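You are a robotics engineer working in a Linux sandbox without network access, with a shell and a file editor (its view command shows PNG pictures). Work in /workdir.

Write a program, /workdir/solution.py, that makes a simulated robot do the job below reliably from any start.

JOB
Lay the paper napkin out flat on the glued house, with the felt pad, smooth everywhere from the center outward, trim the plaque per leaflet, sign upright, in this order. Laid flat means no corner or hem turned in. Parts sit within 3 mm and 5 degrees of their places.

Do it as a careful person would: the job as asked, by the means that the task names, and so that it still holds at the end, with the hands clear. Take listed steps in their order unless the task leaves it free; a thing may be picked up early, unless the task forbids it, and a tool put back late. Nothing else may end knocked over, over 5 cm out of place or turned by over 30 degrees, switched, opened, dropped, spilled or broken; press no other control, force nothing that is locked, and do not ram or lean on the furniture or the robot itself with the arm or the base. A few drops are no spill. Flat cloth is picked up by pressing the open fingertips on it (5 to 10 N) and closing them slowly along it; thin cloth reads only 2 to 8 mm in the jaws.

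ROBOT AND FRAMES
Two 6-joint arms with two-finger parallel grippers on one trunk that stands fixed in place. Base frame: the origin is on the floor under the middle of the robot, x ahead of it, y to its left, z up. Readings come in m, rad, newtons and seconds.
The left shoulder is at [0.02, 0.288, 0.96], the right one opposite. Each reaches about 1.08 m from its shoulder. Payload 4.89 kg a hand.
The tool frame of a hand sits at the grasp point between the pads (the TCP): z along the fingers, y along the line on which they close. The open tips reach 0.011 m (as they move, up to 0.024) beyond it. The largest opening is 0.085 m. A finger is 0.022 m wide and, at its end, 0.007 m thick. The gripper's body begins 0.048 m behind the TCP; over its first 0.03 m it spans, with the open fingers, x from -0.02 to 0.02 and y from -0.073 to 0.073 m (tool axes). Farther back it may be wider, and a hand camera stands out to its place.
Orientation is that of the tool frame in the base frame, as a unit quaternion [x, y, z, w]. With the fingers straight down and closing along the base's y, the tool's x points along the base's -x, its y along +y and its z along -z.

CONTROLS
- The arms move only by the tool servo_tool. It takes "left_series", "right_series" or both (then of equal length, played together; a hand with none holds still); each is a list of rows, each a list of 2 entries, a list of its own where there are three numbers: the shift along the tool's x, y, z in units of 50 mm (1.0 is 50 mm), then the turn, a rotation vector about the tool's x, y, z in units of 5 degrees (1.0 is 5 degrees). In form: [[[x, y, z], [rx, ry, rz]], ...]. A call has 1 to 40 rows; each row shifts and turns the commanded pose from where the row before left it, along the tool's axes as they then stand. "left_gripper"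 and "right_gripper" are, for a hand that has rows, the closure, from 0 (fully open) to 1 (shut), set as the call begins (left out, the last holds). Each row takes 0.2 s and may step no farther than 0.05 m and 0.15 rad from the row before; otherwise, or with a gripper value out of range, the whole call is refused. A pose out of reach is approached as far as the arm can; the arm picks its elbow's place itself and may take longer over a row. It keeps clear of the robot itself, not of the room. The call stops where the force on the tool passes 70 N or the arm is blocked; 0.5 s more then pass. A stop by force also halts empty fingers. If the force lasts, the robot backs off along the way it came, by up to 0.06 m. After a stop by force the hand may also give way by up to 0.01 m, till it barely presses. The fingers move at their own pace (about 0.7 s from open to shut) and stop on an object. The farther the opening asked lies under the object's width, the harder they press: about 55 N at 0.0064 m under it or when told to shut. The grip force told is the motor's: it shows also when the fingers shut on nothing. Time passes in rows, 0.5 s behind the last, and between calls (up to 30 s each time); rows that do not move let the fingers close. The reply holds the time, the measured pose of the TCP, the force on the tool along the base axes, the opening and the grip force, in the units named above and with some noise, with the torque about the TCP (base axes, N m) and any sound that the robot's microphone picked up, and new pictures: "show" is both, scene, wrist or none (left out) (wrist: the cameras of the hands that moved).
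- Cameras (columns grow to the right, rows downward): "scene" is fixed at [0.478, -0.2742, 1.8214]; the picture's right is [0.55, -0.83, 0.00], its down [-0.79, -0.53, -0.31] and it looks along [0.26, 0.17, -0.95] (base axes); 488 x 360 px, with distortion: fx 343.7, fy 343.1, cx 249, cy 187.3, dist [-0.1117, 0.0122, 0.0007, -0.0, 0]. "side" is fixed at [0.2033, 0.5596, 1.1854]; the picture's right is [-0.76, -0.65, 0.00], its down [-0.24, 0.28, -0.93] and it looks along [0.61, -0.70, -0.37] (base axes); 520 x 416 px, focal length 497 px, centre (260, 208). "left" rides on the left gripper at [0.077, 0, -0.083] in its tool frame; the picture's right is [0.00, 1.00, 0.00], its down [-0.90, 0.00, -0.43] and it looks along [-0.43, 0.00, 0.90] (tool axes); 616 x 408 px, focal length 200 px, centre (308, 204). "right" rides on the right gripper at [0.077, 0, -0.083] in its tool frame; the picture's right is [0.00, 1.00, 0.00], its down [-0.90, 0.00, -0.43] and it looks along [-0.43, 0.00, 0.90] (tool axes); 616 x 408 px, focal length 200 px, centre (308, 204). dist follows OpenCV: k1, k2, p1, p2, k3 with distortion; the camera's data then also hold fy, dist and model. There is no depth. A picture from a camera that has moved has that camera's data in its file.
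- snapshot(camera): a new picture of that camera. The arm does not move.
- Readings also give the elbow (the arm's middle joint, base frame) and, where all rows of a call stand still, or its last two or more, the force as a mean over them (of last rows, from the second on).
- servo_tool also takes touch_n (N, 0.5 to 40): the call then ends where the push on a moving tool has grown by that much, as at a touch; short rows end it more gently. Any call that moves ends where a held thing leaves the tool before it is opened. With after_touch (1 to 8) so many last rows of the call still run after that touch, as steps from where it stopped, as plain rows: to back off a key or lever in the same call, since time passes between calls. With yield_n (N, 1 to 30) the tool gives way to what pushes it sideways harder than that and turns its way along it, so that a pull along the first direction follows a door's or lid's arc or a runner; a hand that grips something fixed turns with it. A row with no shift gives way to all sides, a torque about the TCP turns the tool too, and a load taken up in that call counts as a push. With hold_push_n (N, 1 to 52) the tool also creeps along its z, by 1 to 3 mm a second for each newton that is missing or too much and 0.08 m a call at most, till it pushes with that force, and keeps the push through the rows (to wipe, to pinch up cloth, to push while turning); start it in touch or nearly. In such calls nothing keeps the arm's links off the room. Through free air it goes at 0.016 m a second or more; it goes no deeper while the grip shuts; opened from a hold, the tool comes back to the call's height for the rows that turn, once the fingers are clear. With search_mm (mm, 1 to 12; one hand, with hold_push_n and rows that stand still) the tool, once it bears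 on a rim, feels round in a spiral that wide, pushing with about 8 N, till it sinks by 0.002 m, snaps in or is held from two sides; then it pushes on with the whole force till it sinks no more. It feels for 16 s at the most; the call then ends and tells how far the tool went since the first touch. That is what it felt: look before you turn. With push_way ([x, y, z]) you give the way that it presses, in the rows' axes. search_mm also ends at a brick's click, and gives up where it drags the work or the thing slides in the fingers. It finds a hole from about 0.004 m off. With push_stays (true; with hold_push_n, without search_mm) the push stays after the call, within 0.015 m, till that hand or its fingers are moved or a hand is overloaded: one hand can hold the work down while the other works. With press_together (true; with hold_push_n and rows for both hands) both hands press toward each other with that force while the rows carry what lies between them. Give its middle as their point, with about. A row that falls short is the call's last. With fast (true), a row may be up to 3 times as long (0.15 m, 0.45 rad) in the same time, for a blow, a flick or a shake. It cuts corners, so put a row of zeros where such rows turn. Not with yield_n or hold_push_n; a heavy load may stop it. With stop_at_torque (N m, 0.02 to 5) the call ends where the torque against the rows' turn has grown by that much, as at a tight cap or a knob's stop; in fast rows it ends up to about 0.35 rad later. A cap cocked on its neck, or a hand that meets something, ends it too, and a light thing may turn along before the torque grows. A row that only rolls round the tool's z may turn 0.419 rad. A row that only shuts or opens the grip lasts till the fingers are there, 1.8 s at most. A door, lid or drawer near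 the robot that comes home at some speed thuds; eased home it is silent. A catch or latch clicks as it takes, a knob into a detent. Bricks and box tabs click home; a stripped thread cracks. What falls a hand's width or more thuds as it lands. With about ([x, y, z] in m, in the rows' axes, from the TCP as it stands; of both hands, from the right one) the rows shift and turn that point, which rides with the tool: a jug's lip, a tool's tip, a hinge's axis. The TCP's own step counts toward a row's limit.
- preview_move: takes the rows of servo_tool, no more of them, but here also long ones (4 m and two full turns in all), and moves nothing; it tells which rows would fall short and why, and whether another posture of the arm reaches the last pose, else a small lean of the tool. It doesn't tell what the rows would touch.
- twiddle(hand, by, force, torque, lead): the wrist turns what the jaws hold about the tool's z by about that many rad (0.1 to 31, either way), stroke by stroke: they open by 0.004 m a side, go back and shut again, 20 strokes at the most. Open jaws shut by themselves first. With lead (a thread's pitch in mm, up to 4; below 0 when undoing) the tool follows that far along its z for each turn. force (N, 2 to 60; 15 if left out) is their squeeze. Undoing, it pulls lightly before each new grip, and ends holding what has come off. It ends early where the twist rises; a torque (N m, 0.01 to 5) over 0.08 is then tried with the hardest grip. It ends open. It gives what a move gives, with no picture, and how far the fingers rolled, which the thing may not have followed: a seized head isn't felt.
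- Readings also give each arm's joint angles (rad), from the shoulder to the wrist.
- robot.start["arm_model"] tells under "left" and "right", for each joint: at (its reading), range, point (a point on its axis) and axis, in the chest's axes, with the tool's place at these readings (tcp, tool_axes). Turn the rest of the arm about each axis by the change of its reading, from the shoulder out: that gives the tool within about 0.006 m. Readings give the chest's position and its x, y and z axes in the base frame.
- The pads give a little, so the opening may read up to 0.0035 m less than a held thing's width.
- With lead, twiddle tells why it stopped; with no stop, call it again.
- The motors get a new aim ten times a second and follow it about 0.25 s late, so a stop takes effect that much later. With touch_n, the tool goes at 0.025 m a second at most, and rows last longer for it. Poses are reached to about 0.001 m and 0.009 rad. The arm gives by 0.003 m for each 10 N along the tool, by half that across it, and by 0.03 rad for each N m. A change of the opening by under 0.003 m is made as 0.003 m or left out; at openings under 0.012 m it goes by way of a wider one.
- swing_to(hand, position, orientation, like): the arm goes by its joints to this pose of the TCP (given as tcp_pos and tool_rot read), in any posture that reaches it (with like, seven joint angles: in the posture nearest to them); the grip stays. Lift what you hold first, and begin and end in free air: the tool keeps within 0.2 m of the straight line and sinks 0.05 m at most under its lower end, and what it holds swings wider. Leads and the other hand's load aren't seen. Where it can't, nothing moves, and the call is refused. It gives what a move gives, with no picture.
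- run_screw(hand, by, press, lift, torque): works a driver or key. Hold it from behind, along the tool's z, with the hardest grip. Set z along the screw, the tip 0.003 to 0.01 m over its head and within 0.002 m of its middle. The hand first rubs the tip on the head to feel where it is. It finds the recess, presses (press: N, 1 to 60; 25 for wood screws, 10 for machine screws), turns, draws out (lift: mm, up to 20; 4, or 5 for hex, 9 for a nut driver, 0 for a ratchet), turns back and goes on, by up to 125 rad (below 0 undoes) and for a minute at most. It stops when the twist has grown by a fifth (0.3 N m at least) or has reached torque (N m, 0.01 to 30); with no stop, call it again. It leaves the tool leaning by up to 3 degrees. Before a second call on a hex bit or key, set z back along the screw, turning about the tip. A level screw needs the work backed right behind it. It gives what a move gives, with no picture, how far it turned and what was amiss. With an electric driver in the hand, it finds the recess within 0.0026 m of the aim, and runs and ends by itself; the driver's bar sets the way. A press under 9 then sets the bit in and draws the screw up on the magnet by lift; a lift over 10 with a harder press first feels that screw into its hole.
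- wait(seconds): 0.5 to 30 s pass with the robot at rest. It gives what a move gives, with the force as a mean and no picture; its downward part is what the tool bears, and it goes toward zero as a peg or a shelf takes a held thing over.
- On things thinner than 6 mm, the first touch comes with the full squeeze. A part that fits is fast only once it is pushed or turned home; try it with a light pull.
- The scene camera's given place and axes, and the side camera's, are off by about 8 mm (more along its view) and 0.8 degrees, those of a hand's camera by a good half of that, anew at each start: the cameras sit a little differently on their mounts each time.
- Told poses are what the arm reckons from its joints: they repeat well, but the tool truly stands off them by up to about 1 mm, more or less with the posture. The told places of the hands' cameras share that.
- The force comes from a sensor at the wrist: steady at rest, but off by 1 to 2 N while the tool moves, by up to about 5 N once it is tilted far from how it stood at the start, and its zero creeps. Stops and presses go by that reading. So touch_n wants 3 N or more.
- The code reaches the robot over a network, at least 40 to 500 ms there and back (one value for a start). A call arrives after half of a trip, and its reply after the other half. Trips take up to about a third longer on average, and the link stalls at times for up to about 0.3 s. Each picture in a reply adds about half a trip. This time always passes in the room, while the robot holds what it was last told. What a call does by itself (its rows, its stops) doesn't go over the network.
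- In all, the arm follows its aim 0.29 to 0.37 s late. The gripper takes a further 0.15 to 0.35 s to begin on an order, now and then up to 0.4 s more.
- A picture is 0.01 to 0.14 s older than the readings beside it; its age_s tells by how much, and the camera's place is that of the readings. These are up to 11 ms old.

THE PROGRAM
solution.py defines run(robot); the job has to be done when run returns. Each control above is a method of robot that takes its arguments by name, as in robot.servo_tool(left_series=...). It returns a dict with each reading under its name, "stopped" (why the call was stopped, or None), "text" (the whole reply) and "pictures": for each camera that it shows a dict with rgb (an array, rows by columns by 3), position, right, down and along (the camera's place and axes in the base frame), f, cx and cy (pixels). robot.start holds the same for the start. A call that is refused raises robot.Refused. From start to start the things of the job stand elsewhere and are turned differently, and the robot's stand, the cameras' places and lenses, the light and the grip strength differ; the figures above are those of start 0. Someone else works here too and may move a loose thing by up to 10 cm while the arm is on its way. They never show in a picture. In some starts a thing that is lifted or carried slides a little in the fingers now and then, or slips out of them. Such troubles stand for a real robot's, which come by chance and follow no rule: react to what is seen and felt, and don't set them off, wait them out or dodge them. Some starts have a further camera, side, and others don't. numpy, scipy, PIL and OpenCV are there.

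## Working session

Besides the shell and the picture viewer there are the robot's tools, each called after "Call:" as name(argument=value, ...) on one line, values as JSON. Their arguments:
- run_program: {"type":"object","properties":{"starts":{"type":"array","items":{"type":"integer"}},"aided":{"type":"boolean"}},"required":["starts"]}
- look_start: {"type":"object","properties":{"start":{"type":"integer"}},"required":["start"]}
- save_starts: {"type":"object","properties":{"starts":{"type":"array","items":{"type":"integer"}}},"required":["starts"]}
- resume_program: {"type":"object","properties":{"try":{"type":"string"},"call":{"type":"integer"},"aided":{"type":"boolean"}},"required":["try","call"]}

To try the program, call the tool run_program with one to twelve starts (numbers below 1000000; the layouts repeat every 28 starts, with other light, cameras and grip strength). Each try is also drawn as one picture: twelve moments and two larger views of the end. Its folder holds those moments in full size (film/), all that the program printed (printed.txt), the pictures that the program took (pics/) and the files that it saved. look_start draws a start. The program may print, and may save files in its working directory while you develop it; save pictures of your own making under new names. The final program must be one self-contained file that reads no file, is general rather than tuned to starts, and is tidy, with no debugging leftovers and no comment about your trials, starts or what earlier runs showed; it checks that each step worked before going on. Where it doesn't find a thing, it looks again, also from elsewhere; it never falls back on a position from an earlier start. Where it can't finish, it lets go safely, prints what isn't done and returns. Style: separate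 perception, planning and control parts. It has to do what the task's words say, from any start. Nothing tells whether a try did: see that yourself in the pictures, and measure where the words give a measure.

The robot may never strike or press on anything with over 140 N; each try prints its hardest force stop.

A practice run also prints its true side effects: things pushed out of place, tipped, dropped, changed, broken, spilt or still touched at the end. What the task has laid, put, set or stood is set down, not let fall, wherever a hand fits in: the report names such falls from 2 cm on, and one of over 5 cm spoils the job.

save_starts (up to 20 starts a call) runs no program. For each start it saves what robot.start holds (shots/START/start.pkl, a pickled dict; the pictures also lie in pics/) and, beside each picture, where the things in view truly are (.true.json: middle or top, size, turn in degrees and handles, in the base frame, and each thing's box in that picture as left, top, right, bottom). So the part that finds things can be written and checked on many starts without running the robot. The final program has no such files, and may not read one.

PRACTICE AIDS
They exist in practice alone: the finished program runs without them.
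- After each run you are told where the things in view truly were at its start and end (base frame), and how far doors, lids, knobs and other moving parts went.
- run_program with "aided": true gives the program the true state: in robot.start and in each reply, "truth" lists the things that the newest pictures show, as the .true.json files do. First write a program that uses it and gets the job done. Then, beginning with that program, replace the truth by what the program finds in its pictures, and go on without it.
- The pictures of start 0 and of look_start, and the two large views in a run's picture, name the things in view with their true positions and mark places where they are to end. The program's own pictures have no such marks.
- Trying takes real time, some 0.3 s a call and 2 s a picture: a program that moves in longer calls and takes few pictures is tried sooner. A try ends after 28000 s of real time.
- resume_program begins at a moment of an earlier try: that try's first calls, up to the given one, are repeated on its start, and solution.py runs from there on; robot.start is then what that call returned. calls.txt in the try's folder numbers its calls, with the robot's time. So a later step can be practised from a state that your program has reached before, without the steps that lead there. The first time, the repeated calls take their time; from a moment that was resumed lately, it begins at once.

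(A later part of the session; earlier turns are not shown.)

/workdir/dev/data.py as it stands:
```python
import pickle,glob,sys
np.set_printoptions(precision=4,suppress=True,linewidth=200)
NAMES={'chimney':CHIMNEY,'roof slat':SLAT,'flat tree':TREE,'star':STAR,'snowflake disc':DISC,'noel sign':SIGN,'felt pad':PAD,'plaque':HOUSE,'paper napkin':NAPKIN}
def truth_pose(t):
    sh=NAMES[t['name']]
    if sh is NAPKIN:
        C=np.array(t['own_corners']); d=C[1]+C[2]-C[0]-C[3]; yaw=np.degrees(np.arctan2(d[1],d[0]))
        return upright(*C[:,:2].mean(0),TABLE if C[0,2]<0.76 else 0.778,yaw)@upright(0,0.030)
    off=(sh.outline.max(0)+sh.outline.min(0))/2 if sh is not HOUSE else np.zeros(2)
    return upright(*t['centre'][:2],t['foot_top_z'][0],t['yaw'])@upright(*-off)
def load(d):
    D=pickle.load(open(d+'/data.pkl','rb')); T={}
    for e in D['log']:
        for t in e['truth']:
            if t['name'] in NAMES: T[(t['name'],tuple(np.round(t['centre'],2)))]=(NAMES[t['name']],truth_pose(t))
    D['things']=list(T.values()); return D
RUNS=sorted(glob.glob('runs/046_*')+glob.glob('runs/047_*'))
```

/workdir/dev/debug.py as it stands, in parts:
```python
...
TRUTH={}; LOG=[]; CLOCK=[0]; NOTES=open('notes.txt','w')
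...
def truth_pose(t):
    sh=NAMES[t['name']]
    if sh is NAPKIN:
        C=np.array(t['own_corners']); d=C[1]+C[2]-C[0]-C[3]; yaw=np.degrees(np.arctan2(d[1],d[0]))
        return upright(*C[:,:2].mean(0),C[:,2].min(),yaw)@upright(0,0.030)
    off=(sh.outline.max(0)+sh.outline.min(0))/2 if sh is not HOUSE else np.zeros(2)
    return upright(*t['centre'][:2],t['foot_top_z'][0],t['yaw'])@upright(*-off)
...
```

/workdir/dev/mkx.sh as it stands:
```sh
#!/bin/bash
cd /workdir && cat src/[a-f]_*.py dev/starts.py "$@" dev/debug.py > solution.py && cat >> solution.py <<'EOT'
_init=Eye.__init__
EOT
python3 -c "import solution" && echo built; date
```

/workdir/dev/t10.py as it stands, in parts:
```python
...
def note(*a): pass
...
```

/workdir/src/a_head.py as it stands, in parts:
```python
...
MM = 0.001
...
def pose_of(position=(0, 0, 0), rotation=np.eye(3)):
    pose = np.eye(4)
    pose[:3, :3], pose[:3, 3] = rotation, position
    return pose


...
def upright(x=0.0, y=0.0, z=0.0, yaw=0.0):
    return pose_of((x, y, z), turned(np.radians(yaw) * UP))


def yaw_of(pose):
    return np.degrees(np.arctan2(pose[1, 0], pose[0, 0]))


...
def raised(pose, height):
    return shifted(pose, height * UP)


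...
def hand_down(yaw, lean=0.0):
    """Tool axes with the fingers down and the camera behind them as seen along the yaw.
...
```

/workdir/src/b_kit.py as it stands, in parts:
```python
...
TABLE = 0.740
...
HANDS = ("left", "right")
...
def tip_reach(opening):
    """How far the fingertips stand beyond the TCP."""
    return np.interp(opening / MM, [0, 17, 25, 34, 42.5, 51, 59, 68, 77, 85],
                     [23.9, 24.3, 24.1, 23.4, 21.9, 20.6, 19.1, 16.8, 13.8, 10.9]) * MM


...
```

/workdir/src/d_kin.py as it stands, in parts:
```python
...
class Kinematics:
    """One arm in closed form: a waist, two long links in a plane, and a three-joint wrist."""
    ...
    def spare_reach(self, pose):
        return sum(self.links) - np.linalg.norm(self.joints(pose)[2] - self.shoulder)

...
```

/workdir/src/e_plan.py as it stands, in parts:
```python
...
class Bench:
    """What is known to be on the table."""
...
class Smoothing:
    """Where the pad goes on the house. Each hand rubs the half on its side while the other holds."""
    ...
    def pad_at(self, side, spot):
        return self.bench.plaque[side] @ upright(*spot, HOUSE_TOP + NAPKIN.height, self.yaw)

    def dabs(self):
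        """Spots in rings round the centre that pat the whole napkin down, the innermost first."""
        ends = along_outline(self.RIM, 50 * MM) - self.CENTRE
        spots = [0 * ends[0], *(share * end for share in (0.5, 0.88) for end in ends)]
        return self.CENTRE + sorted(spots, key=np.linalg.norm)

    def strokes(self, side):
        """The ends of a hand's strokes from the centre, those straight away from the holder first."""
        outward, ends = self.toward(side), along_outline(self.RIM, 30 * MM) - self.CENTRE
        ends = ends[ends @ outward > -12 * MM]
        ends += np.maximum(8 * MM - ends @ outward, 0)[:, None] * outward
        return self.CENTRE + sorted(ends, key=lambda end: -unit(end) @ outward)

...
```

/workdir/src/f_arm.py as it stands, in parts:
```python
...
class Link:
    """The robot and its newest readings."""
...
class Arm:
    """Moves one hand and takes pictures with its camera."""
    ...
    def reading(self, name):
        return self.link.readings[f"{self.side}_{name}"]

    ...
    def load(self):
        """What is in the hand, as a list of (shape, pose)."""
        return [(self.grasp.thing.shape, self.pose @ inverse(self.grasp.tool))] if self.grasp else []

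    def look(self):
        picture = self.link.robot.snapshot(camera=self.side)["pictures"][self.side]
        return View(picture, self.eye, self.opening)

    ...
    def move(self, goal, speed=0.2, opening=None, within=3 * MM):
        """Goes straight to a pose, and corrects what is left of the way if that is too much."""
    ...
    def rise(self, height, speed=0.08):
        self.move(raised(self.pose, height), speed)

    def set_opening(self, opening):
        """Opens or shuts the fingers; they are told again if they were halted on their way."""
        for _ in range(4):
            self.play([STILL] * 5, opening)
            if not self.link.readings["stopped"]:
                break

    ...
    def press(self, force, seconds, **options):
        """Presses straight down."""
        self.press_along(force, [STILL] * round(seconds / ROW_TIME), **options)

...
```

Call:
run_program(starts=[1,3,4,5,6,8,12,13], aided=true)

```text
start 1: the program ran to its end; ended at 59 s after 34 calls; force stops 0; side effects: none; picture: runs/052_start1/film.png
truly, at the start (base frame, m): paper napkin middle [0.732, 0.222, 0.741], its own corners [[0.664, 0.276, 0.74], [0.664, 0.168, 0.74], [0.772, 0.168, 0.74], [0.773, 0.276, 0.741]], 100% lying open; glued house top [0.793, -0.001, 0.778], turned -95.0 degrees; felt pad middle [0.857, 0.266, 0.759], turned -132.0 degrees; plaque middle [0.805, -0.002, 0.759], turned -95.0 degrees; roof slat middle [0.87, -0.259, 0.756], turned 80.0 degrees; roof slat middle [0.719, -0.481, 0.756], turned 167.0 degrees; chimney middle [0.642, -0.357, 0.755], turned -8.0 degrees; flat tree middle [0.774, -0.243, 0.753], turned -72.0 degrees; flat tree middle [0.731, -0.349, 0.753], turned 28.0 degrees; star middle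 [0.673, -0.212, 0.75], turned -96.0 degrees; snowflake disc middle [0.72, 0.314, 0.75], turned -100.0 degrees; noel sign middle [0.952, -0.396, 0.75], turned 171.0 degrees; gold tree middle [0.677, 0.407, 0.772], turned 180.0 degrees; tiny house middle [0.677, 0.475, 0.773], turned -84.0 degrees
truly, at the end (base frame, m): paper napkin middle [0.792, -0.004, 0.78], its own corners [[0.727, 0.052, 0.778], [0.723, -0.056, 0.778], [0.831, -0.058, 0.781], [0.835, 0.048, 0.78]], 100% lying open; glued house top [0.793, -0.001, 0.778], turned -95.0 degrees; felt pad middle [0.857, 0.266, 0.759], turned -132.0 degrees; plaque middle [0.805, -0.002, 0.759], turned -95.0 degrees; roof slat middle [0.87, -0.259, 0.756], turned 80.0 degrees; roof slat middle [0.719, -0.481, 0.756], turned 167.0 degrees; chimney middle [0.642, -0.357, 0.755], turned -8.0 degrees; flat tree middle [0.774, -0.243, 0.753], turned -72.0 degrees; flat tree middle [0.731, -0.349, 0.753], turned 28.0 degrees; star middle [0.673, -0.212, 0.75], turned -96.0 degrees; snowflake disc middle [0.72, 0.314, 0.75], turned -100.0 degrees; noel sign middle [0.952, -0.396, 0.75], turned 171.0 degrees; leaflet middle [1.096, -0.116, 0.873], turned -86.0 degrees

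start 3: the program ran to its end; ended at 65 s after 30 calls; force stops 0; side effects: none; picture: runs/052_start3/film.png
truly, at the start (base frame, m): paper napkin middle [0.732, 0.222, 0.741], its own corners [[0.664, 0.276, 0.74], [0.664, 0.168, 0.74], [0.772, 0.168, 0.74], [0.773, 0.276, 0.741]], 100% lying open; glued house top [0.765, 0.014, 0.778], turned -89.0 degrees; felt pad middle [0.902, 0.368, 0.759], turned 14.0 degrees; plaque middle [0.777, 0.014, 0.759], turned -89.0 degrees; roof slat middle [0.832, -0.328, 0.756], turned 160.0 degrees; roof slat middle [0.716, -0.399, 0.756], turned -58.0 degrees; chimney middle [0.67, -0.194, 0.755], turned 4.0 degrees; flat tree middle [0.771, -0.221, 0.753], turned -179.0 degrees; flat tree middle [0.929, -0.195, 0.753], turned -35.0 degrees; star middle [0.84, -0.427, 0.75], turned 75.0 degrees; snowflake disc middle [0.64, 0.355, 0.75], turned 94.0 degrees; noel sign middle [0.682, -0.489, 0.75], turned 178.0 degrees; gold tree middle [0.677, 0.407, 0.772], turned 180.0 degrees
truly, at the end (base frame, m): paper napkin middle [0.764, 0.01, 0.78], its own corners [[0.692, 0.058, 0.778], [0.702, -0.049, 0.778], [0.81, -0.039, 0.779], [0.8, 0.064, 0.786]], 100% lying open; glued house top [0.765, 0.014, 0.778], turned -89.0 degrees; felt pad middle [0.902, 0.368, 0.759], turned 14.0 degrees; plaque middle [0.777, 0.014, 0.759], turned -89.0 degrees; roof slat middle [0.832, -0.328, 0.756], turned 160.0 degrees; roof slat middle [0.716, -0.399, 0.756], turned -58.0 degrees; chimney middle [0.67, -0.194, 0.755], turned 4.0 degrees; flat tree middle [0.771, -0.221, 0.753], turned -179.0 degrees; flat tree middle [0.929, -0.195, 0.753], turned -35.0 degrees; star middle [0.84, -0.427, 0.75], turned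 75.0 degrees; snowflake disc middle [0.64, 0.355, 0.75], turned 94.0 degrees; noel sign middle [0.682, -0.489, 0.75], turned 178.0 degrees; leaflet middle [1.149, -0.119, 0.873], turned -89.0 degrees; gold tree middle [0.677, 0.407, 0.772], turned 180.0 degrees

start 4: the program ran to its end; ended at 56 s after 31 calls; force stops 0; side effects: none; picture: runs/052_start4/film.png
truly, at the start (base frame, m): paper napkin middle [0.732, 0.222, 0.741], its own corners [[0.664, 0.276, 0.74], [0.664, 0.168, 0.74], [0.772, 0.168, 0.74], [0.773, 0.276, 0.741]], 100% lying open; glued house top [0.797, -0.001, 0.778], turned -91.0 degrees; felt pad middle [0.797, 0.327, 0.759], turned 149.0 degrees; plaque middle [0.809, -0.002, 0.759], turned -91.0 degrees; roof slat middle [0.644, -0.235, 0.756], turned 111.0 degrees; roof slat middle [0.805, -0.454, 0.756], turned -83.0 degrees; chimney middle [0.682, -0.473, 0.755], turned 59.0 degrees; flat tree middle [0.928, -0.213, 0.753], turned -66.0 degrees; flat tree middle [0.891, -0.331, 0.753], turned 125.0 degrees; star middle [0.693, -0.367, 0.75], turned -150.0 degrees; snowflake disc middle [0.664, 0.339, 0.75], turned -132.0 degrees; noel sign middle [0.749, -0.261, 0.75], turned -117.0 degrees
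truly, at the end (base frame, m): paper napkin middle [0.797, -0.009, 0.779], its own corners [[0.724, 0.038, 0.778], [0.734, -0.069, 0.778], [0.843, -0.057, 0.778], [0.832, 0.047, 0.783]], 100% lying open; glued house top [0.797, -0.001, 0.778], turned -91.0 degrees; felt pad middle [0.797, 0.327, 0.759], turned 149.0 degrees; plaque middle [0.809, -0.002, 0.759], turned -91.0 degrees; roof slat middle [0.644, -0.235, 0.756], turned 111.0 degrees; roof slat middle [0.805, -0.454, 0.756], turned -83.0 degrees; chimney middle [0.682, -0.473, 0.755], turned 59.0 degrees; flat tree middle [0.928, -0.213, 0.753], turned -66.0 degrees; flat tree middle [0.891, -0.331, 0.753], turned 125.0 degrees; star middle [0.693, -0.367, 0.75], turned -150.0 degrees; snowflake disc middle [0.664, 0.339, 0.75], turned -132.0 degrees; noel sign middle [0.749, -0.261, 0.75], turned -117.0 degrees; leaflet middle [1.139, 0.065, 0.873], turned -103.0 degrees

start 5: the program ran to its end; ended at 50 s after 30 calls; force stops 0; side effects: none; picture: runs/052_start5/film.png
truly, at the start (base frame, m): paper napkin middle [0.732, 0.222, 0.741], its own corners [[0.664, 0.276, 0.74], [0.664, 0.168, 0.74], [0.772, 0.168, 0.74], [0.773, 0.276, 0.741]], 100% lying open; glued house top [0.753, 0.012, 0.778], turned -92.0 degrees; felt pad middle [0.85, 0.346, 0.759], turned 143.0 degrees; plaque middle [0.765, 0.012, 0.759], turned -92.0 degrees; roof slat middle [0.633, -0.208, 0.756], turned -87.0 degrees; roof slat middle [0.778, -0.456, 0.756], turned -169.0 degrees; chimney middle [0.709, -0.346, 0.755], turned -44.0 degrees; flat tree middle [0.773, -0.193, 0.753], turned -178.0 degrees; flat tree middle [0.883, -0.365, 0.753], turned 95.0 degrees; star middle [0.885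, -0.197, 0.75], turned -171.0 degrees; snowflake disc middle [0.726, 0.334, 0.75], turned 167.0 degrees; noel sign middle [0.692, -0.2, 0.75], turned -87.0 degrees; gold tree middle [0.677, 0.407, 0.772], turned 180.0 degrees; tiny house middle [0.677, 0.475, 0.773], turned -84.0 degrees
truly, at the end (base frame, m): paper napkin middle [0.752, 0.006, 0.779], its own corners [[0.681, 0.056, 0.778], [0.688, -0.052, 0.778], [0.797, -0.043, 0.779], [0.79, 0.061, 0.778]], 100% lying open; glued house top [0.753, 0.012, 0.778], turned -92.0 degrees; felt pad middle [0.85, 0.346, 0.759], turned 143.0 degrees; plaque middle [0.765, 0.012, 0.759], turned -92.0 degrees; roof slat middle [0.633, -0.208, 0.756], turned -87.0 degrees; roof slat middle [0.778, -0.456, 0.756], turned -169.0 degrees; chimney middle [0.709, -0.346, 0.755], turned -44.0 degrees; flat tree middle [0.773, -0.193, 0.753], turned -178.0 degrees; flat tree middle [0.883, -0.365, 0.753], turned 95.0 degrees; star middle [0.885, -0.197, 0.75], turned -171.0 degrees; snowflake disc middle [0.726, 0.334, 0.75], turned 167.0 degrees; noel sign middle [0.692, -0.2, 0.75], turned -87.0 degrees; leaflet middle [1.11, -0.057, 0.873], turned -77.0 degrees; gold tree middle [0.677, 0.407, 0.772], turned 180.0 degrees

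start 6: the program ran to its end; ended at 59 s after 31 calls; force stops 0; side effects: none; picture: runs/052_start6/film.png
truly, at the start (base frame, m): paper napkin middle [0.732, 0.222, 0.741], its own corners [[0.664, 0.276, 0.74], [0.664, 0.168, 0.74], [0.772, 0.168, 0.74], [0.773, 0.276, 0.741]], 100% lying open; glued house top [0.78, 0.021, 0.778], turned -91.0 degrees; felt pad middle [0.873, 0.216, 0.759], turned 81.0 degrees; plaque middle [0.792, 0.02, 0.759], turned -91.0 degrees; roof slat middle [0.711, -0.258, 0.756], turned -85.0 degrees; roof slat middle [0.683, -0.412, 0.756], turned -92.0 degrees; chimney middle [0.835, -0.45, 0.755], turned -145.0 degrees; flat tree middle [0.815, -0.188, 0.753], turned 85.0 degrees; flat tree middle [0.627, -0.365, 0.753], turned 178.0 degrees; star middle [0.993, -0.17, 0.75], turned 5.0 degrees; snowflake disc middle [0.816, 0.322, 0.75], turned 162.0 degrees; noel sign middle [0.932, -0.369, 0.75], turned -169.0 degrees; gold tree middle [0.677, 0.407, 0.772], turned 180.0 degrees
truly, at the end (base frame, m): paper napkin middle [0.779, 0.018, 0.779], its own corners [[0.71, 0.071, 0.778], [0.712, -0.037, 0.778], [0.821, -0.035, 0.778], [0.819, 0.071, 0.779]], 100% lying open; glued house top [0.78, 0.021, 0.778], turned -91.0 degrees; felt pad middle [0.873, 0.216, 0.759], turned 81.0 degrees; plaque middle [0.792, 0.02, 0.759], turned -91.0 degrees; roof slat middle [0.711, -0.258, 0.756], turned -85.0 degrees; roof slat middle [0.683, -0.412, 0.756], turned -92.0 degrees; chimney middle [0.835, -0.45, 0.755], turned -145.0 degrees; flat tree middle [0.815, -0.188, 0.753], turned 85.0 degrees; flat tree middle [0.627, -0.365, 0.753], turned 178.0 degrees; star middle [0.993, -0.17, 0.75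], turned 5.0 degrees; snowflake disc middle [0.816, 0.322, 0.75], turned 162.0 degrees; noel sign middle [0.932, -0.369, 0.75], turned -169.0 degrees; leaflet middle [1.101, 0.11, 0.873], turned -98.0 degrees; gold tree middle [0.677, 0.407, 0.772], turned 180.0 degrees

start 8: the program ran to its end; ended at 66 s after 33 calls; force stops 0; side effects: none; picture: runs/052_start8/film.png
truly, at the start (base frame, m): paper napkin middle [0.732, 0.222, 0.741], its own corners [[0.664, 0.276, 0.74], [0.664, 0.168, 0.74], [0.772, 0.168, 0.74], [0.773, 0.276, 0.741]], 100% lying open; glued house top [0.775, 0.0, 0.778], turned -90.0 degrees; felt pad middle [0.786, 0.362, 0.759], turned -101.0 degrees; plaque middle [0.787, 0.0, 0.759], turned -90.0 degrees; roof slat middle [0.937, -0.246, 0.756], turned 132.0 degrees; roof slat middle [0.867, -0.412, 0.756], turned -168.0 degrees; chimney middle [0.724, -0.301, 0.755], turned -180.0 degrees; flat tree middle [0.774, -0.197, 0.753], turned 175.0 degrees; flat tree middle [0.785, -0.304, 0.753], turned -1.0 degrees; star middle [0.647, -0.288, 0.75], turned -20.0 degrees; snowflake disc middle [0.907, 0.202, 0.75], turned -117.0 degrees; noel sign middle [0.679, -0.18, 0.75], turned -20.0 degrees; gold tree middle [0.677, 0.407, 0.772], turned 180.0 degrees; tiny house middle [0.677, 0.475, 0.773], turned -84.0 degrees
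truly, at the end (base frame, m): paper napkin middle [0.775, -0.005, 0.78], its own corners [[0.702, 0.042, 0.778], [0.713, -0.065, 0.778], [0.82, -0.053, 0.784], [0.811, 0.05, 0.778]], 100% lying open; glued house top [0.775, 0.0, 0.778], turned -90.0 degrees; felt pad middle [0.786, 0.362, 0.759], turned -101.0 degrees; plaque middle [0.787, 0.0, 0.759], turned -90.0 degrees; roof slat middle [0.937, -0.246, 0.756], turned 132.0 degrees; roof slat middle [0.867, -0.412, 0.756], turned -168.0 degrees; chimney middle [0.724, -0.301, 0.755], turned -180.0 degrees; flat tree middle [0.774, -0.197, 0.753], turned 175.0 degrees; flat tree middle [0.785, -0.304, 0.753], turned -1.0 degrees; star middle [0.647, -0.288, 0.75], turned -20.0 degrees; snowflake disc middle [0.907, 0.202, 0.75], turned -117.0 degrees; noel sign middle [0.679, -0.18, 0.75], turned -20.0 degrees; leaflet middle [1.093, 0.061, 0.873], turned -96.0 degrees

start 12: the program ran to its end; ended at 58 s after 29 calls; force stops 0; side effects: none; picture: runs/052_start12/film.png
truly, at the start (base frame, m): paper napkin middle [0.732, 0.222, 0.741], its own corners [[0.664, 0.276, 0.74], [0.664, 0.168, 0.74], [0.772, 0.168, 0.74], [0.773, 0.276, 0.741]], 100% lying open; glued house top [0.784, 0.006, 0.778], turned -94.0 degrees; felt pad middle [0.86, 0.344, 0.759], turned -152.0 degrees; plaque middle [0.796, 0.005, 0.759], turned -94.0 degrees; roof slat middle [0.81, -0.454, 0.756], turned 177.0 degrees; roof slat middle [0.698, -0.431, 0.756], turned 95.0 degrees; chimney middle [0.915, -0.203, 0.755], turned -41.0 degrees; flat tree middle [0.936, -0.328, 0.753], turned -157.0 degrees; flat tree middle [0.789, -0.246, 0.753], turned -139.0 degrees; star middle [0.613, -0.229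, 0.75], turned 132.0 degrees; snowflake disc middle [0.738, 0.309, 0.75], turned 162.0 degrees; noel sign middle [0.705, -0.218, 0.75], turned 101.0 degrees; gold tree middle [0.677, 0.407, 0.772], turned 180.0 degrees; tiny house middle [0.677, 0.475, 0.773], turned -84.0 degrees
truly, at the end (base frame, m): paper napkin middle [0.784, -0.002, 0.78], its own corners [[0.714, 0.048, 0.778], [0.72, -0.059, 0.778], [0.828, -0.05, 0.779], [0.822, 0.051, 0.782]], 100% lying open; glued house top [0.784, 0.006, 0.778], turned -94.0 degrees; felt pad middle [0.86, 0.344, 0.759], turned -152.0 degrees; plaque middle [0.796, 0.005, 0.759], turned -94.0 degrees; roof slat middle [0.81, -0.454, 0.756], turned 177.0 degrees; roof slat middle [0.698, -0.431, 0.756], turned 95.0 degrees; chimney middle [0.915, -0.203, 0.755], turned -41.0 degrees; flat tree middle [0.936, -0.328, 0.753], turned -157.0 degrees; flat tree middle [0.789, -0.246, 0.753], turned -139.0 degrees; star middle [0.613, -0.229, 0.75], turned 132.0 degrees; snowflake disc middle [0.738, 0.309, 0.75], turned 162.0 degrees; noel sign middle [0.705, -0.218, 0.75], turned 101.0 degrees; leaflet middle [1.114, 0.114, 0.873], turned -99.0 degrees

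start 13: the program ran to its end; ended at 56 s after 32 calls; force stops 0; side effects: none; picture: runs/052_start13/film.png
truly, at the start (base frame, m): paper napkin middle [0.732, 0.222, 0.741], its own corners [[0.664, 0.276, 0.74], [0.664, 0.168, 0.74], [0.772, 0.168, 0.74], [0.773, 0.276, 0.741]], 100% lying open; glued house top [0.77, 0.013, 0.778], turned -86.0 degrees; felt pad middle [0.667, 0.341, 0.759], turned -82.0 degrees; plaque middle [0.782, 0.014, 0.759], turned -86.0 degrees; roof slat middle [0.64, -0.252, 0.756], turned -80.0 degrees; roof slat middle [0.925, -0.352, 0.756], turned 154.0 degrees; chimney middle [0.799, -0.353, 0.755], turned 78.0 degrees; flat tree middle [0.794, -0.225, 0.753], turned -169.0 degrees; flat tree middle [0.677, -0.484, 0.753], turned -99.0 degrees; star middle [0.909, -0.27, 0.75], turned -108.0 degrees; snowflake disc middle [0.623, 0.239, 0.75], turned 60.0 degrees; noel sign middle [0.708, -0.252, 0.75], turned -97.0 degrees; gold tree middle [0.677, 0.407, 0.772], turned 180.0 degrees; tiny house middle [0.677, 0.475, 0.773], turned -84.0 degrees
truly, at the end (base frame, m): paper napkin middle [0.771, 0.011, 0.78], its own corners [[0.698, 0.057, 0.778], [0.71, -0.05, 0.778], [0.818, -0.036, 0.779], [0.806, 0.067, 0.783]], 100% lying open; glued house top [0.77, 0.013, 0.778], turned -86.0 degrees; felt pad middle [0.667, 0.341, 0.759], turned -82.0 degrees; plaque middle [0.782, 0.014, 0.759], turned -86.0 degrees; roof slat middle [0.64, -0.252, 0.756], turned -80.0 degrees; roof slat middle [0.925, -0.352, 0.756], turned 154.0 degrees; chimney middle [0.799, -0.353, 0.755], turned 78.0 degrees; flat tree middle [0.794, -0.225, 0.753], turned -169.0 degrees; flat tree middle [0.677, -0.484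, 0.753], turned -99.0 degrees; star middle [0.909, -0.27, 0.75], turned -108.0 degrees; snowflake disc middle [0.623, 0.239, 0.75], turned 60.0 degrees; noel sign middle [0.708, -0.252, 0.75], turned -97.0 degrees; leaflet middle [1.121, 0.027, 0.873], turned -74.0 degrees; gold tree middle [0.677, 0.407, 0.772], turned 180.0 degrees
```

```bash
cd /workdir; for d in runs/052_*; do cut -c6-150 $d/notes.txt; done
```

```text
p0 1 {'v': 64}
p1 pinch 0.0016 (5.4 8.5 0.0 | 0.0 0.0 8.2) 1   0 -12   1] z[-31 -38 -34 -37] top-24 open1.0
p4 low nap d[6.  9.2] rot9 L[ -1   0 -15   0] z[ 0  0 -2  0] top21 open0.99
p6 FREE nap d[2.3 4.2] rot3 L[ 0  0 -2  0] z[0 0 3 2] top9 open1.0
p0 12 {'v': 64, 'yaw': 9}
p1 pinch 0.0016 (9.8 9.3 0.0 | 0.0 0.0 8.0)   -1 -16  -1] z[-38 -38 -37 -28] top-22 open0.97
p4 low nap d[11.4  9.7] rot13 L[ -1  -1 -15   0] z[ 0 -2 -3  9] top19 open0.97
p6 FREE nap d[5.4 5.3] rot7 L[-1  0 -7  0] z[0 0 1 4] top9 open1.0
p0 13 {'v': 64, 'yaw': -9}
p1 pinch 0.0015 (1.8 9.2 0.0 | 0.0 0.0 7.9)    1 -12   0] z[-38 -38 -36 -38] top-22 open0.99
p4 low nap d[3.7 9.3] rot10 L[  0   1 -14  -1] z[ 0  0 -1  0] top20 open0.99
p6 FREE nap d[1.5 5.7] rot3 L[ 0  1 -4  1] z[0 0 1 5] top10 open1.0
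p0 3 {'v': 64, 'free': 1}
p1 pinch 0.0015 (4.6 8.8 0.0 | 0.0 0.0 7.4) 0   1 -14   0] z[-32 -38 -35 -35] top-22 open1.0
p4 low nap d[6.8 9.5] rot11 L[  0   1 -15  -1] z[ 0 -1 -2  0] top21 open0.98
p6 FREE nap d[2.7 3.8] rot4 L[-1  0 -4  0] z[0 0 1 8] top8 open1.0
p0 4 {'v': 68}
p1 pinch 0.0017 (6.5 8.0 0.0 | 0.0 0.0 8.6) 0   2 -10   0] z[-37 -38 -38 -38] top-23 open1.0
p4 low nap d[8.1 7.8] rot10 L[ -1   0 -13   0] z[ 0 -1 -3  0] top20 open1.0
p6 FREE nap d[5.2 4.2] rot7 L[-1  2 -3  0] z[0 0 0 5] top7 open1.0
p0 5 {'v': 68, 'free': 1}
p1 pinch 0.0018 (5.6 8.7 0.0 | 0.0 0.0 8.4) 0   1 -12   0] z[-33 -38 -38 -37] top-22 open1.0
p4 low nap d[5.9 8.2] rot10 L[  0   0 -15  -1] z[ 0  0 -2  0] top21 open1.0
p6 FREE nap d[4.4 4.1] rot6 L[ 0  1 -4  1] z[0 0 1 0] top9 open1.0
p0 6 {'v': 72}
p1 pinch 0.0014 (3.9 7.6 0.0 | 0.0 0.0 5.9) 2   1 -11   0] z[-36 -38 -38 -37] top-22 open1.0
p4 low nap d[7.7 8. ] rot10 L[  0  -1 -14   0] z[ 0 -1 -2  0] top20 open1.0
p6 FREE nap d[1.9 3.5] rot2 L[ 0  1 -2  1] z[0 0 0 1] top8 open1.0
p0 8 {'v': 60}
p1 pinch 0.0016 (5.4 8.4 0.0 | 0.0 0.0 9.3) 0   1 -13   1] z[-33 -38 -35 -38] top-25 open1.0
p4 low nap d[5.  8.6] rot9 L[ -1   0 -14   0] z[0 0 0 0] top17 open1.0
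p6 FREE nap d[3.7 4.4] rot5 L[ 0  0 -4  1] z[0 0 6 0] top10 open1.0
```

```bash
cd /workdir && cat > dev/x_pad.py <<'EOF'
def run(robot):
    link=Link(robot); arm=Arm(link,'left')
    def pad():
        arm.look(); t=[t for t in TRUTH['now'] if t['name']=='felt pad'][0]; T=truth_pose(t); T[2,3]=TABLE
        return T if T[0,0]>0 else T@upright(yaw=180)
    T=[truth_pose(t) for t in TRUTH['now'] if t['name']=='felt pad'][0]; T=T if T[0,0]>0 else T@upright(yaw=180)
    arm.move(raised(T,0.15)@pose_of((0,0,0),hand_down(0)),opening=48*MM)
    st=lambda goal:'z%.1f w%.1f f%.1f'%((arm.pose-goal)[2,3]*1e3,arm.opening*1e3,arm.reading('finger_force'))
    for lean,tips,asked in [(0,4.8,26.9),(16,4.8,26.9),(16,4.8,27.2),(16,9,26.9),(16,9,26.6),(8,4.8,26.9),(-16,4.8,26.9),(0,9,26.9),(16,4.8,27.5)]:
        axes=hand_down(0,lean); low=axes@[11*MM*np.sign(lean),0,tip_reach(28*MM)]
        tool=pose_of(np.array([0,0,tips*MM])-low,axes)
        goal=pad()@tool
        arm.move(raised(goal,.012),0.05); arm.move(goal,0.02,within=.6*MM); arm.set_opening(asked*MM); out=[st(goal)]
        for F in (4,7,4,7,10):
            arm.press(F,1.4); out.append('%dN '%F+st(goal)); arm.rise(.01); arm.move(raised(goal,.002),0.03)
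        note(lean,tips,asked,' | '.join(out))
        arm.move(goal,0.02); arm.set_opening(48*MM); arm.rise(.012)
EOF
dev/mkx.sh dev/x_pad.py
```

```text
built
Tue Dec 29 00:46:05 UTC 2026
```

Call:
run_program(starts=[3], aided=true)

```text
start 3: the program ran to its end; ended at 381 s after 219 calls; force stops 0; side effects: none; picture: runs/053_start3/film.png
truly, at the start (base frame, m): paper napkin middle [0.732, 0.222, 0.741], its own corners [[0.664, 0.276, 0.74], [0.664, 0.168, 0.74], [0.772, 0.168, 0.74], [0.773, 0.276, 0.741]], 100% lying open; glued house top [0.765, 0.014, 0.778], turned -89.0 degrees; felt pad middle [0.902, 0.368, 0.759], turned 14.0 degrees; plaque middle [0.777, 0.014, 0.759], turned -89.0 degrees; roof slat middle [0.832, -0.328, 0.756], turned 160.0 degrees; roof slat middle [0.716, -0.399, 0.756], turned -58.0 degrees; chimney middle [0.67, -0.194, 0.755], turned 4.0 degrees; flat tree middle [0.771, -0.221, 0.753], turned -179.0 degrees; flat tree middle [0.929, -0.195, 0.753], turned -35.0 degrees; star middle [0.84, -0.427, 0.75], turned 75.0 degrees; snowflake disc middle [0.64, 0.355, 0.75], turned 94.0 degrees; noel sign middle [0.682, -0.489, 0.75], turned 178.0 degrees; gold tree middle [0.677, 0.407, 0.772], turned 180.0 degrees
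truly, at the end (base frame, m): paper napkin middle [0.732, 0.222, 0.741], its own corners [[0.664, 0.276, 0.74], [0.664, 0.168, 0.74], [0.772, 0.168, 0.74], [0.773, 0.276, 0.741]], 100% lying open; glued house top [0.765, 0.014, 0.778], turned -89.0 degrees; felt pad middle [0.895, 0.37, 0.759], turned 10.0 degrees; plaque middle [0.777, 0.014, 0.759], turned -89.0 degrees; roof slat middle [0.832, -0.328, 0.756], turned 160.0 degrees; roof slat middle [0.716, -0.399, 0.756], turned -58.0 degrees; chimney middle [0.67, -0.194, 0.755], turned 4.0 degrees; flat tree middle [0.771, -0.221, 0.753], turned -179.0 degrees; flat tree middle [0.929, -0.195, 0.753], turned -35.0 degrees; star middle [0.84, -0.427, 0.75], turned 75.0 degrees; snowflake disc middle [0.64, 0.355, 0.75], turned 94.0 degrees; noel sign middle [0.682, -0.489, 0.75], turned 178.0 degrees; white tray middle [0.84, 0.525, 0.751], turned -90.0 degrees; gold tree middle [0.677, 0.407, 0.772], turned 180.0 degrees; tiny house middle [0.677, 0.475, 0.773], turned -84.0 degrees; favor base middle [0.675, 0.58, 0.753], turned -90.0 degrees
```

```bash
cd /workdir; for d in runs/053_*; do cut -c6-220 $d/notes.txt; done
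```

```text
p1 0 4.8 26.9 z-0.3 w27.9 f2.4 | 4N z-0.6 w27.9 f2.1 | 7N z-0.6 w27.9 f2.7 | 4N z-0.5 w27.9 f2.0 | 7N z-0.9 w27.9 f1.9 | 10N z-5.2 w30.0 f18.5
p2 16 4.8 26.9 z0.1 w27.9 f1.7 | 4N z-2.3 w30.0 f9.2 | 7N z-2.3 w30.0 f19.2 | 4N z-2.4 w30.0 f18.8 | 7N z-2.2 w30.0 f19.4 | 10N z-2.3 w30.0 f19.3
p3 16 4.8 27.2 z-0.4 w27.9 f0.3 | 4N z-2.8 w33.3 f1.8 | 7N z-2.3 w30.0 f19.0 | 4N z-2.4 w30.0 f19.3 | 7N z-2.2 w30.0 f18.5 | 10N z-2.5 w30.0 f18.9
p4 16 9 26.9 z-0.3 w27.9 f3.7 | 4N z-0.6 w27.9 f4.1 | 7N z-6.9 w30.0 f11.0 | 4N z-4.4 w30.0 f17.5 | 7N z-7.1 w30.0 f18.2 | 10N z-7.2 w30.0 f18.0
p5 16 9 26.6 z0.7 w27.9 f37.3 | 4N z0.5 w27.9 f37.2 | 7N z0.5 w27.9 f37.2 | 4N z0.5 w27.9 f37.4 | 7N z0.5 w27.9 f37.2 | 10N z0.4 w27.9 f37.3
p6 8 4.8 26.9 z0.1 w27.9 f4.1 | 4N z-0.2 w27.9 f3.4 | 7N z-1.5 w29.3 f18.1 | 4N z-1.4 w29.3 f17.9 | 7N z-1.6 w29.3 f18.2 | 10N z-1.8 w29.3 f18.7
p7 -16 4.8 26.9 z0.0 w27.9 f2.3 | 4N z-1.8 w29.6 f17.3 | 7N z-2.0 w29.6 f17.6 | 4N z-1.9 w30.0 f17.9 | 7N z-2.1 w30.0 f18.3 | 10N z-2.3 w30.0 f18.2
p8 0 9 26.9 z-0.2 w27.9 f4.1 | 4N z-2.4 w27.9 f4.1 | 7N z-8.8 w30.0 f8.8 | 4N z-8.9 w30.0 f18.1 | 7N z-9.0 w30.0 f18.6 | 10N z-9.0 w30.0 f18.1
p9 16 4.8 27.5 z-0.1 w27.9 f2.7 | 4N z-0.7 w28.3 f2.5 | 7N z-1.6 w29.6 f18.2 | 4N z-1.7 w29.6 f17.8 | 7N z-1.7 w29.6 f17.7 | 10N z-1.7 w29.6 f18.1
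```

```bash
cd /workdir && for r in 015 017 019 021 023 027 029 031 035 037 039 041 042; do d=$(ls -d runs/${r}_* | head -1); echo "== $r: $(awk '/^def run/{p=1} p' $d/solution.py | tail -n +2 | tr -s ' ' | tr '\n' ';' | cut -c1-330)"; tail -3 $d/printed.txt | cut -c1-170; done
```

```text
== 015:  b=Bot(robot); h='left'; PL,A=np.array([0.787,0.0]),-90; for a,e,yaw,N in (((0,-13),(0,7),0,3),((0,-13),(0,-33),0,3),((0,-13),(20,-13),0,3),((0,-13),(-20,-13),0,3),((0,-13),(0,7),0,8),((0,-13),(0,-33),0,8)):; stroke(b,h,PL,A,a,e,yaw,N);
(0, -13)>(-20, -13) N3 F[-0.3, -1.0, 3.3] z0.8208 c [3 9] corners [[11, 11], [9, 26], [-15, -9], [13, 2]] z [ 7  3 16  4] top 22 open 0.84
(0, -13)>(0, 7) N8 F[-4.6, 1.1, 8.1] z0.8205 c [60 27] corners [[68, 38], [65, 47], [43, 10], [76, 18]] z [23  9  1 14] top 23 open 0.78
(0, -13)>(0, -33) N8 F[0.3, 1.8, 7.5] z0.8203 c [59 33] corners [[87, 33], [68, 59], [36, 24], [77, 21]] z [ 29 -20 -12  20] top 29 open 0.74
== 017:  b=Bot(robot); h='left'; PL,A=np.array([0.787,0.0]),-90; b.go(h,[([0.787,0.09,0.86],down(0))]); R=down(-90,-62); b.go('right',[([0.74,-0.17,0.92],down(0,0)),([0.77,-0.15,0.88],R)]); hold2(b,'right',PL+rot2(A)@[0.028,-0.013],0.778,R,16,10); brief(b.snap('right'),PL,A); for yaw in (0,-90):; for a in ((0,-13),(-10,-13),(-20,-13),(2
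[1.8, 2.6, 7.9]
(-3, -13)>(-45, -13) N5 F[1.4, -0.9, 3.0] z0.8205 c [7 3] corners [[18, 10], [4, 14], [-5, -11], [18, -5]] z [31  7 13  3] top 31 open 0.78
[1.8, 2.3, 8.4]
== 019:  b=Bot(robot); h='left'; PL,A=np.array([0.787,0.0]),-90; b.go(h,[([0.787,0.09,0.86],down(0))]); R=down(-90,-62); b.go('right',[([0.74,-0.17,0.92],down(0,0)),([0.77,-0.15,0.88],R)]); hold2(b,'right',PL+rot2(A)@[0.028,-0.013],0.778,R,50,10); brief(b.snap('right'),PL,A); tstroke(b,h,PL,A,(-3,-13),(-45,-13),0,4,4); tstroke(b,h,PL,A,
[ 0.817  -0.0159  0.7989]
(0, -13)>(0, -75) N4 t4 F[2.2, 0.6, 3.4] z0.8209 c [-3 15] corners [[27, 12], [-27, 28], [-33, 11], [25, -2]] z [ 1  4  6 12] top 18 open 0.5
 c [-4 15] corners [[26, 13], [-28, 27], [-34, 11], [23, -2]] z [ 2  5 10  7] top 15 open 0.52
== 021:  b=Bot(robot); h='left'; PL,A=np.array([0.787,0.0]),-90; b.go('right',[([0.74,-0.19,0.92],down(0,0)),([0.77,-0.15,0.88],down(-90,-62))]); for a,e,R,N in (((0,-13),(-15,-13),down(0,4),4),((0,-13),(15,-13),down(0,4),4),((0,-13),(-40,-13),down(0,4),4),((0,-13),(40,-13),down(0,4),4),; ((0,-13),(0,20),down(-90,4),4),((0,-13),(0,-50),
(0, -13)>(-15, -13) N4 F[0.8, -1.7, 4.9] went[ 0.  13.7  0. ] c [-8  0] corners [[-3, 8], [-12, 7], [-11, -6], [1, 1]] z [13 14  2  1] top 24 open 0.93
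(0, -13)>(15, -13) N4 F[0.5, 2.8, 4.5] went[  0.  -14.2   0.2] c [ 0 -5] corners [[0, 14], [-10, 0], [-2, -12], [10, -10]] z [19 26  3  9] top 26 open 0.85
== 023:  b=Bot(robot); h='left'; PL,A=np.array([0.787,0.0]),-90; b.go('right',[([0.74,-0.19,0.92],down(0,0)),([0.77,-0.15,0.88],down(-90,-62))]); R=down(0); P=PL+rot2(A)@[0,-0.013]; b.go(h,[([*P,0.84],R)]); b.go(h,[([*P,0.8245],R)],step=0.005); s=''; for k in range(22):; r=b.servo(h,[[[0,0,0.0003/0.05],[0,0,0]],Z,Z,Z,Z]); F=r.get(h+'_me
(40, 28) F4.8 c [2 3] corners [[6, 2], [4, 10], [-2, -2], [4, 0]] z [ 5 10  4  3] top 10 open 1.0
(42, -62) F3.2 c [1 3] corners [[6, 2], [-3, 11], [-3, -2], [4, 0]] z [4 2 5 3] top 11 open 0.97
(-40, 28) F3.4 c [3 3] corners [[6, 5], [-3, 11], [-3, -2], [22, -2]] z [11  4  5  3] top 11 open 0.89
== 027:  b=Bot(robot); h='left'; PL,A=np.array([0.787,0.0]),-90; b.go('right',[([0.74,-0.19,0.92],down(0,0)),([0.77,-0.15,0.88],down(-90,-62))]); b.servo(h,[Z]*4,grip=0.688); print(b.last['left_width'],b.last['left_finger_force']); R=down(0); for a,e,N in (((0,-13),(-10,-13),4),((0,-13),(10,-13),4),((0,-13),(0,-3),4),((0,-13),(0,-23),4)
(0, -13)>(-10, -13) N4 F[0.4, -1.3, 3.5] went[-0.7  9.2  0.1] c [-7  7] corners [[-4, 13], [-7, 17], [-14, -1], [1, 3]] z [14 11  8  8] top 20 open 0.91
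(0, -13)>(10, -13) N4 F[0.5, 2.1, 4.4] went[  0.1 -10.9   0. ] c [ 1 11] corners [[6, 15], [4, 22], [-7, 6], [6, 0]] z [10  1  4  8] top 19 open 0.93
(0, -13)>(0, -3) N4 F[-1.6, 0.0, 4.8] went[10.  -0.3  0. ] c [ 2 19] corners [[9, 26], [4, 32], [-9, 16], [8, 5]] z [17  6  1  9] top 24 open 0.84
== 029:  b=Bot(robot); h='left'; PL,A=np.array([0.787,0.0]),-90; b.servo(h,[Z]*6,grip=0.681); print(b.last['left_width'],b.last['left_finger_force']); p,R=b.pose(h); b.go(h,[(p+[0,0,0.07],R)],step=0.01); b.go('right',[([0.74,-0.19,0.92],down(0,0)),([0.77,-0.15,0.88],down(-90,-62))]); R=down(0); b.go(h,[([*PL,0.86],R)],step=0.02); print(
(0, -13)>(0, -3) N4 F[-0.8, -0.2, 2.5] went[ 9.4  0.  -0.9] c [-5 12] corners [[-1, 18], [-11, 18], [-9, 8], [-2, 8]] z [1 1 7 3] top 18 open 0.94
(0, -13)>(0, -23) N4 F[1.2, 1.2, 2.3] went[-9.5  0.6  0.1] c [10  2] corners [[19, 4], [9, 11], [3, 1], [10, -7]] z [1 5 4 3] top 18 open 0.94
(0, -13)>(-40, -13) N4 F[-0.3, -0.3, 0.1] went[-0.4 39.8 -2.5] c [-33   1] corners [[-30, 12], [-45, 7], [-39, -4], [-27, -6]] z [ 1 12  4  4] top 22 open 0.86
== 031:  b=Bot(robot); h='left'; PL,A=np.array([0.787,0.0]),-90; topview(b,h,PL,A); spread(b,h,PL,A,38,-28,-90,68,84); topview(b,h,PL,A); spread(b,h,PL,A,-38,-28,-90,74,84); spread(b,h,PL,A,0,-60,0,74,84); spread(b,h,PL,A,0,0,0,74,84); topview(b,h,PL,A);
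spread -38 -28 -90 c [0 2] corners [[4, 1], [3, 9], [-2, -2], [1, 1]] z [0 1 3 5] top 6 open 1.0
spread 0 -60 0 c [0 2] corners [[4, 1], [3, 10], [-2, -2], [1, 1]] z [0 1 3 5] top 6 open 1.0
spread 0 0 0 c [0 2] corners [[4, 1], [3, 10], [-2, -2], [1, 1]] z [0 1 2 5] top 7 open 1.0
== 035:  b=Bot(robot); h='left'; PL,A=np.array([0.792,0.0205]),-91; softpad(b,h,[0.873,0.216],81); R=down(A+90); b.go(h,[([PL[0],PL[1]+0.06,0.86],R)],step=0.02); hold2(b,'right',PL+rot2(A)@[0.032,-0.025],0.778,down(A,-62),60,8); brief(b.snap('right'),PL,A,'held'); for a,e in (((-5,-13),(-45,-13)),((-5,-13),(-42,-62)),((-5,-13),(-40,28))
(-5, -13)>(-45, -13) N3 F[-0.3, -2.3, 2.5] went[ 0.7 39.7 -9.1] c [ 3 -2] rot -1 BRTL [-8 -4 -5  0] z [14  9  8  6] top 22 open 1.0
(-5, -13)>(-42, -62) N3 F[0.9, -1.7, 2.8] went[-48.3  38.   -9.7] c [ 6 -8] rot 8 BRTL [-11  -5 -19 -28] z [ 0 10  8 27] top 27 open 0.86
free c [ 6 -9] rot 6 BRTL [-11  -9 -14 -24] z [ 0  7  8 25] top 25 open 0.87
== 037:  b=Bot(robot); h='left'; PL,A=np.array([0.792,0.0205]),-91; softpad(b,h); R=down(A+90); b.go(h,[([PL[0],PL[1]+0.06,0.86],R)],step=0.02); hold2(b,'right',PL+rot2(A)@[0.032,-0.025],0.778,down(A,-62),60,8); brief(b.snap('right'),PL,A,'held'); for a,e in (((-5,-13),(-45,-13)),((-5,-13),(-42,-62)),((-5,-13),(-40,28)),((-5,-13),(-10,6
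stopped stopped in row 3 (left hand): the held thing left the tool; the commanded pose is now the measured one
(-5, -13)>(-10, -62) N3 F[-0.2, -1.1, 1.9] went[-49.1   5.   -1.6] c [ 8 -7] rot 14 BRTL [-15 -22 -24 -11] z [ 5  9 10 18] top 18 open 0.79
free c [ 13 -11] rot 15 BRTL [-21 -29 -22  -6] z [ 4 37 17  6] top 38 open 0.74
== 039:  b=Bot(robot); h='left'; PL,A=np.array([0.792,0.0205]),-91; p,R=b.pose(h); b.go(h,[([p[0],p[1],ZG],R)],step=0.005,still=1); b.servo(h,[Z]*6,grip=G); print(b.last['left_width'],b.last['left_finger_force']); b.go(h,[([p[0],p[1],0.85],R)],step=0.01); R=down(A+90); b.go(h,[([PL[0],PL[1],0.85],R)],step=0.02); rings(b,h,PL,A,R,4,ZG+0.
0.0281 38.8
00 F4 z0.1 F3 z0.0 c [ 1 -4] rot -2 BRTL [-7 -2 -3 -3] z [10 11  0  8] top 12 open 1.0
01 F4 z0.1 F4 z0.2 c [70  5] rot -8 BRTL [-32 -16 -23  -4] z [ 38 -10 -20  22] top 38 open 0.82
== 041:  b=Bot(robot); h='left'; PL,A=np.array([0.792,0.0205]),-91; p,R=b.pose(h); b.go(h,[([p[0],p[1],ZG],R)],step=0.005,still=1); b.servo(h,[Z]*6,grip=G); print(b.last['left_width'],b.last['left_finger_force']); b.go(h,[([p[0],p[1],0.85],R)],step=0.01); R=down(A+90); b.go(h,[([PL[0],PL[1],0.85],R)],step=0.02); probe(b,h,PL,A,R,ZG+0.03
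0.0281 38.8
N25 v2 F26   6,  1> 72, 16 [-21 -13 -15  -1] top17
== 042:  b=Bot(robot); h='left'; PL,A=np.array([0.792,0.0205]),-91; p,R=b.pose(h); b.go(h,[([p[0],p[1],ZG],R)],step=0.005,still=1); b.servo(h,[Z]*6,grip=G); print(b.last['left_width'],b.last['left_finger_force']); b.go(h,[([p[0],p[1],0.85],R)],step=0.01); R=down(A+90); b.go(h,[([PL[0],PL[1],0.85],R)],step=0.02); probe(b,h,PL,A,R,ZG+0.03
N4 v25 F4   8, -0>  7,  0 | -8, -0> -7, -0 |  0,  7> -0,  7 |  0, -7>  0, -8 [-8 -7 -4  0] top17
N4 v60 F4   8,  0>  7,  0 | -8,  0> -8,  1 |  0,  8> -0,  7 |  0, -8>  1, -8 [-8 -8 -4  0] top17
N20 v25 F17   7,  1>  7, -1 | -7, -0>-16, -0 | -1,  6> -4,  5 | -0, -5> -1, -4 [-12  -6 -10 -20] top25
```

```bash
cd /workdir && cat > dev/t12.py <<'EOF'
exec(open('/workdir/dev/lib.py').read())
import json
for k in range(28):
    d=pickle.load(open('shots/%d/start.pkl'%k,'rb')); K={s:Kinematics(d['arm_model'][s],np.array(d['chest position'])) for s in HANDS}
    T=json.load(open('shots/%d/pics/000_scene.true.json'%k)); T=T if isinstance(T,list) else T.get('things',T)
    P=[truth_pose(t) for t in T if t['name']=='plaque'][0]
    plan=Smoothing(Bench({s:P for s in HANDS},[],None,None)); out=[]
    for s in HANDS:
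        tool=pose_of((0,0,28.5*MM),hand_down(0))
        out.append([round(min(K[s].spare_reach(raised(plan.pad_at(s,p)@tool,h)) for p in pts)*1e3) for pts in (plan.strokes(s),plan.dabs()) for h in (0,.025)])
    if min(out[0]+out[1][:2])<20: print(k,P[:2,3].round(3),round(yaw_of(P)),out)
EOF
python3 dev/t12.py
```

```text
0 [ 0.821 -0.078] -92 [[-44, -47, -39, -42], [29, 25, 34, 31]]
1 [ 0.805 -0.002] -95 [[5, 2, 11, 8], [14, 11, 18, 15]]
2 [0.861 0.017] 2 [[-15, -18, -41, -44], [-22, -25, -33, -35]]
4 [ 0.809 -0.002] -91 [[4, 1, 10, 6], [8, 4, 12, 9]]
6 [0.792 0.02 ] -91 [[30, 27, 35, 32], [13, 10, 17, 14]]
7 [ 0.832 -0.108] 2 [[-51, -54, -85, -88], [54, 51, 48, 44]]
9 [ 0.853 -0.001] 176 [[-9, -12, -18, -21], [-14, -17, -44, -47]]
10 [ 0.829 -0.006] 86 [[-19, -22, -34, -37], [-8, -11, -28, -31]]
11 [ 0.793 -0.044] -89 [[0, -3, 4, 1], [39, 36, 45, 42]]
12 [0.796 0.005] -94 [[18, 14, 23, 20], [18, 15, 22, 19]]
13 [0.782 0.014] -86 [[39, 36, 44, 40], [21, 18, 27, 23]]
14 [ 0.842 -0.03 ] -88 [[-36, -39, -31, -34], [-12, -15, -6, -9]]
15 [ 0.856 -0.041] -90 [[-55, -57, -50, -53], [-19, -22, -14, -17]]
16 [0.792 0.024] -90 [[32, 29, 37, 34], [10, 7, 15, 12]]
19 [0.82  0.004] -89 [[-1, -5, 4, 0], [-6, -9, -1, -4]]
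20 [0.817 0.014] -90 [[5, 2, 10, 7], [-7, -11, -3, -6]]
21 [0.799 0.011] 85 [[15, 12, 1, -2], [13, 10, -10, -13]]
23 [ 0.8   -0.003] -85 [[16, 13, 20, 17], [13, 9, 18, 15]]
24 [ 0.785 -0.036] -85 [[14, 11, 18, 14], [40, 37, 47, 43]]
25 [ 0.853 -0.041] -90 [[-52, -55, -47, -50], [-16, -19, -11, -14]]
26 [ 0.824 -0.006] -88 [[-9, -12, -4, -7], [-6, -9, 0, -3]]
27 [ 0.798 -0.004] -95 [[11, 8, 17, 14], [21, 18, 25, 22]]
```

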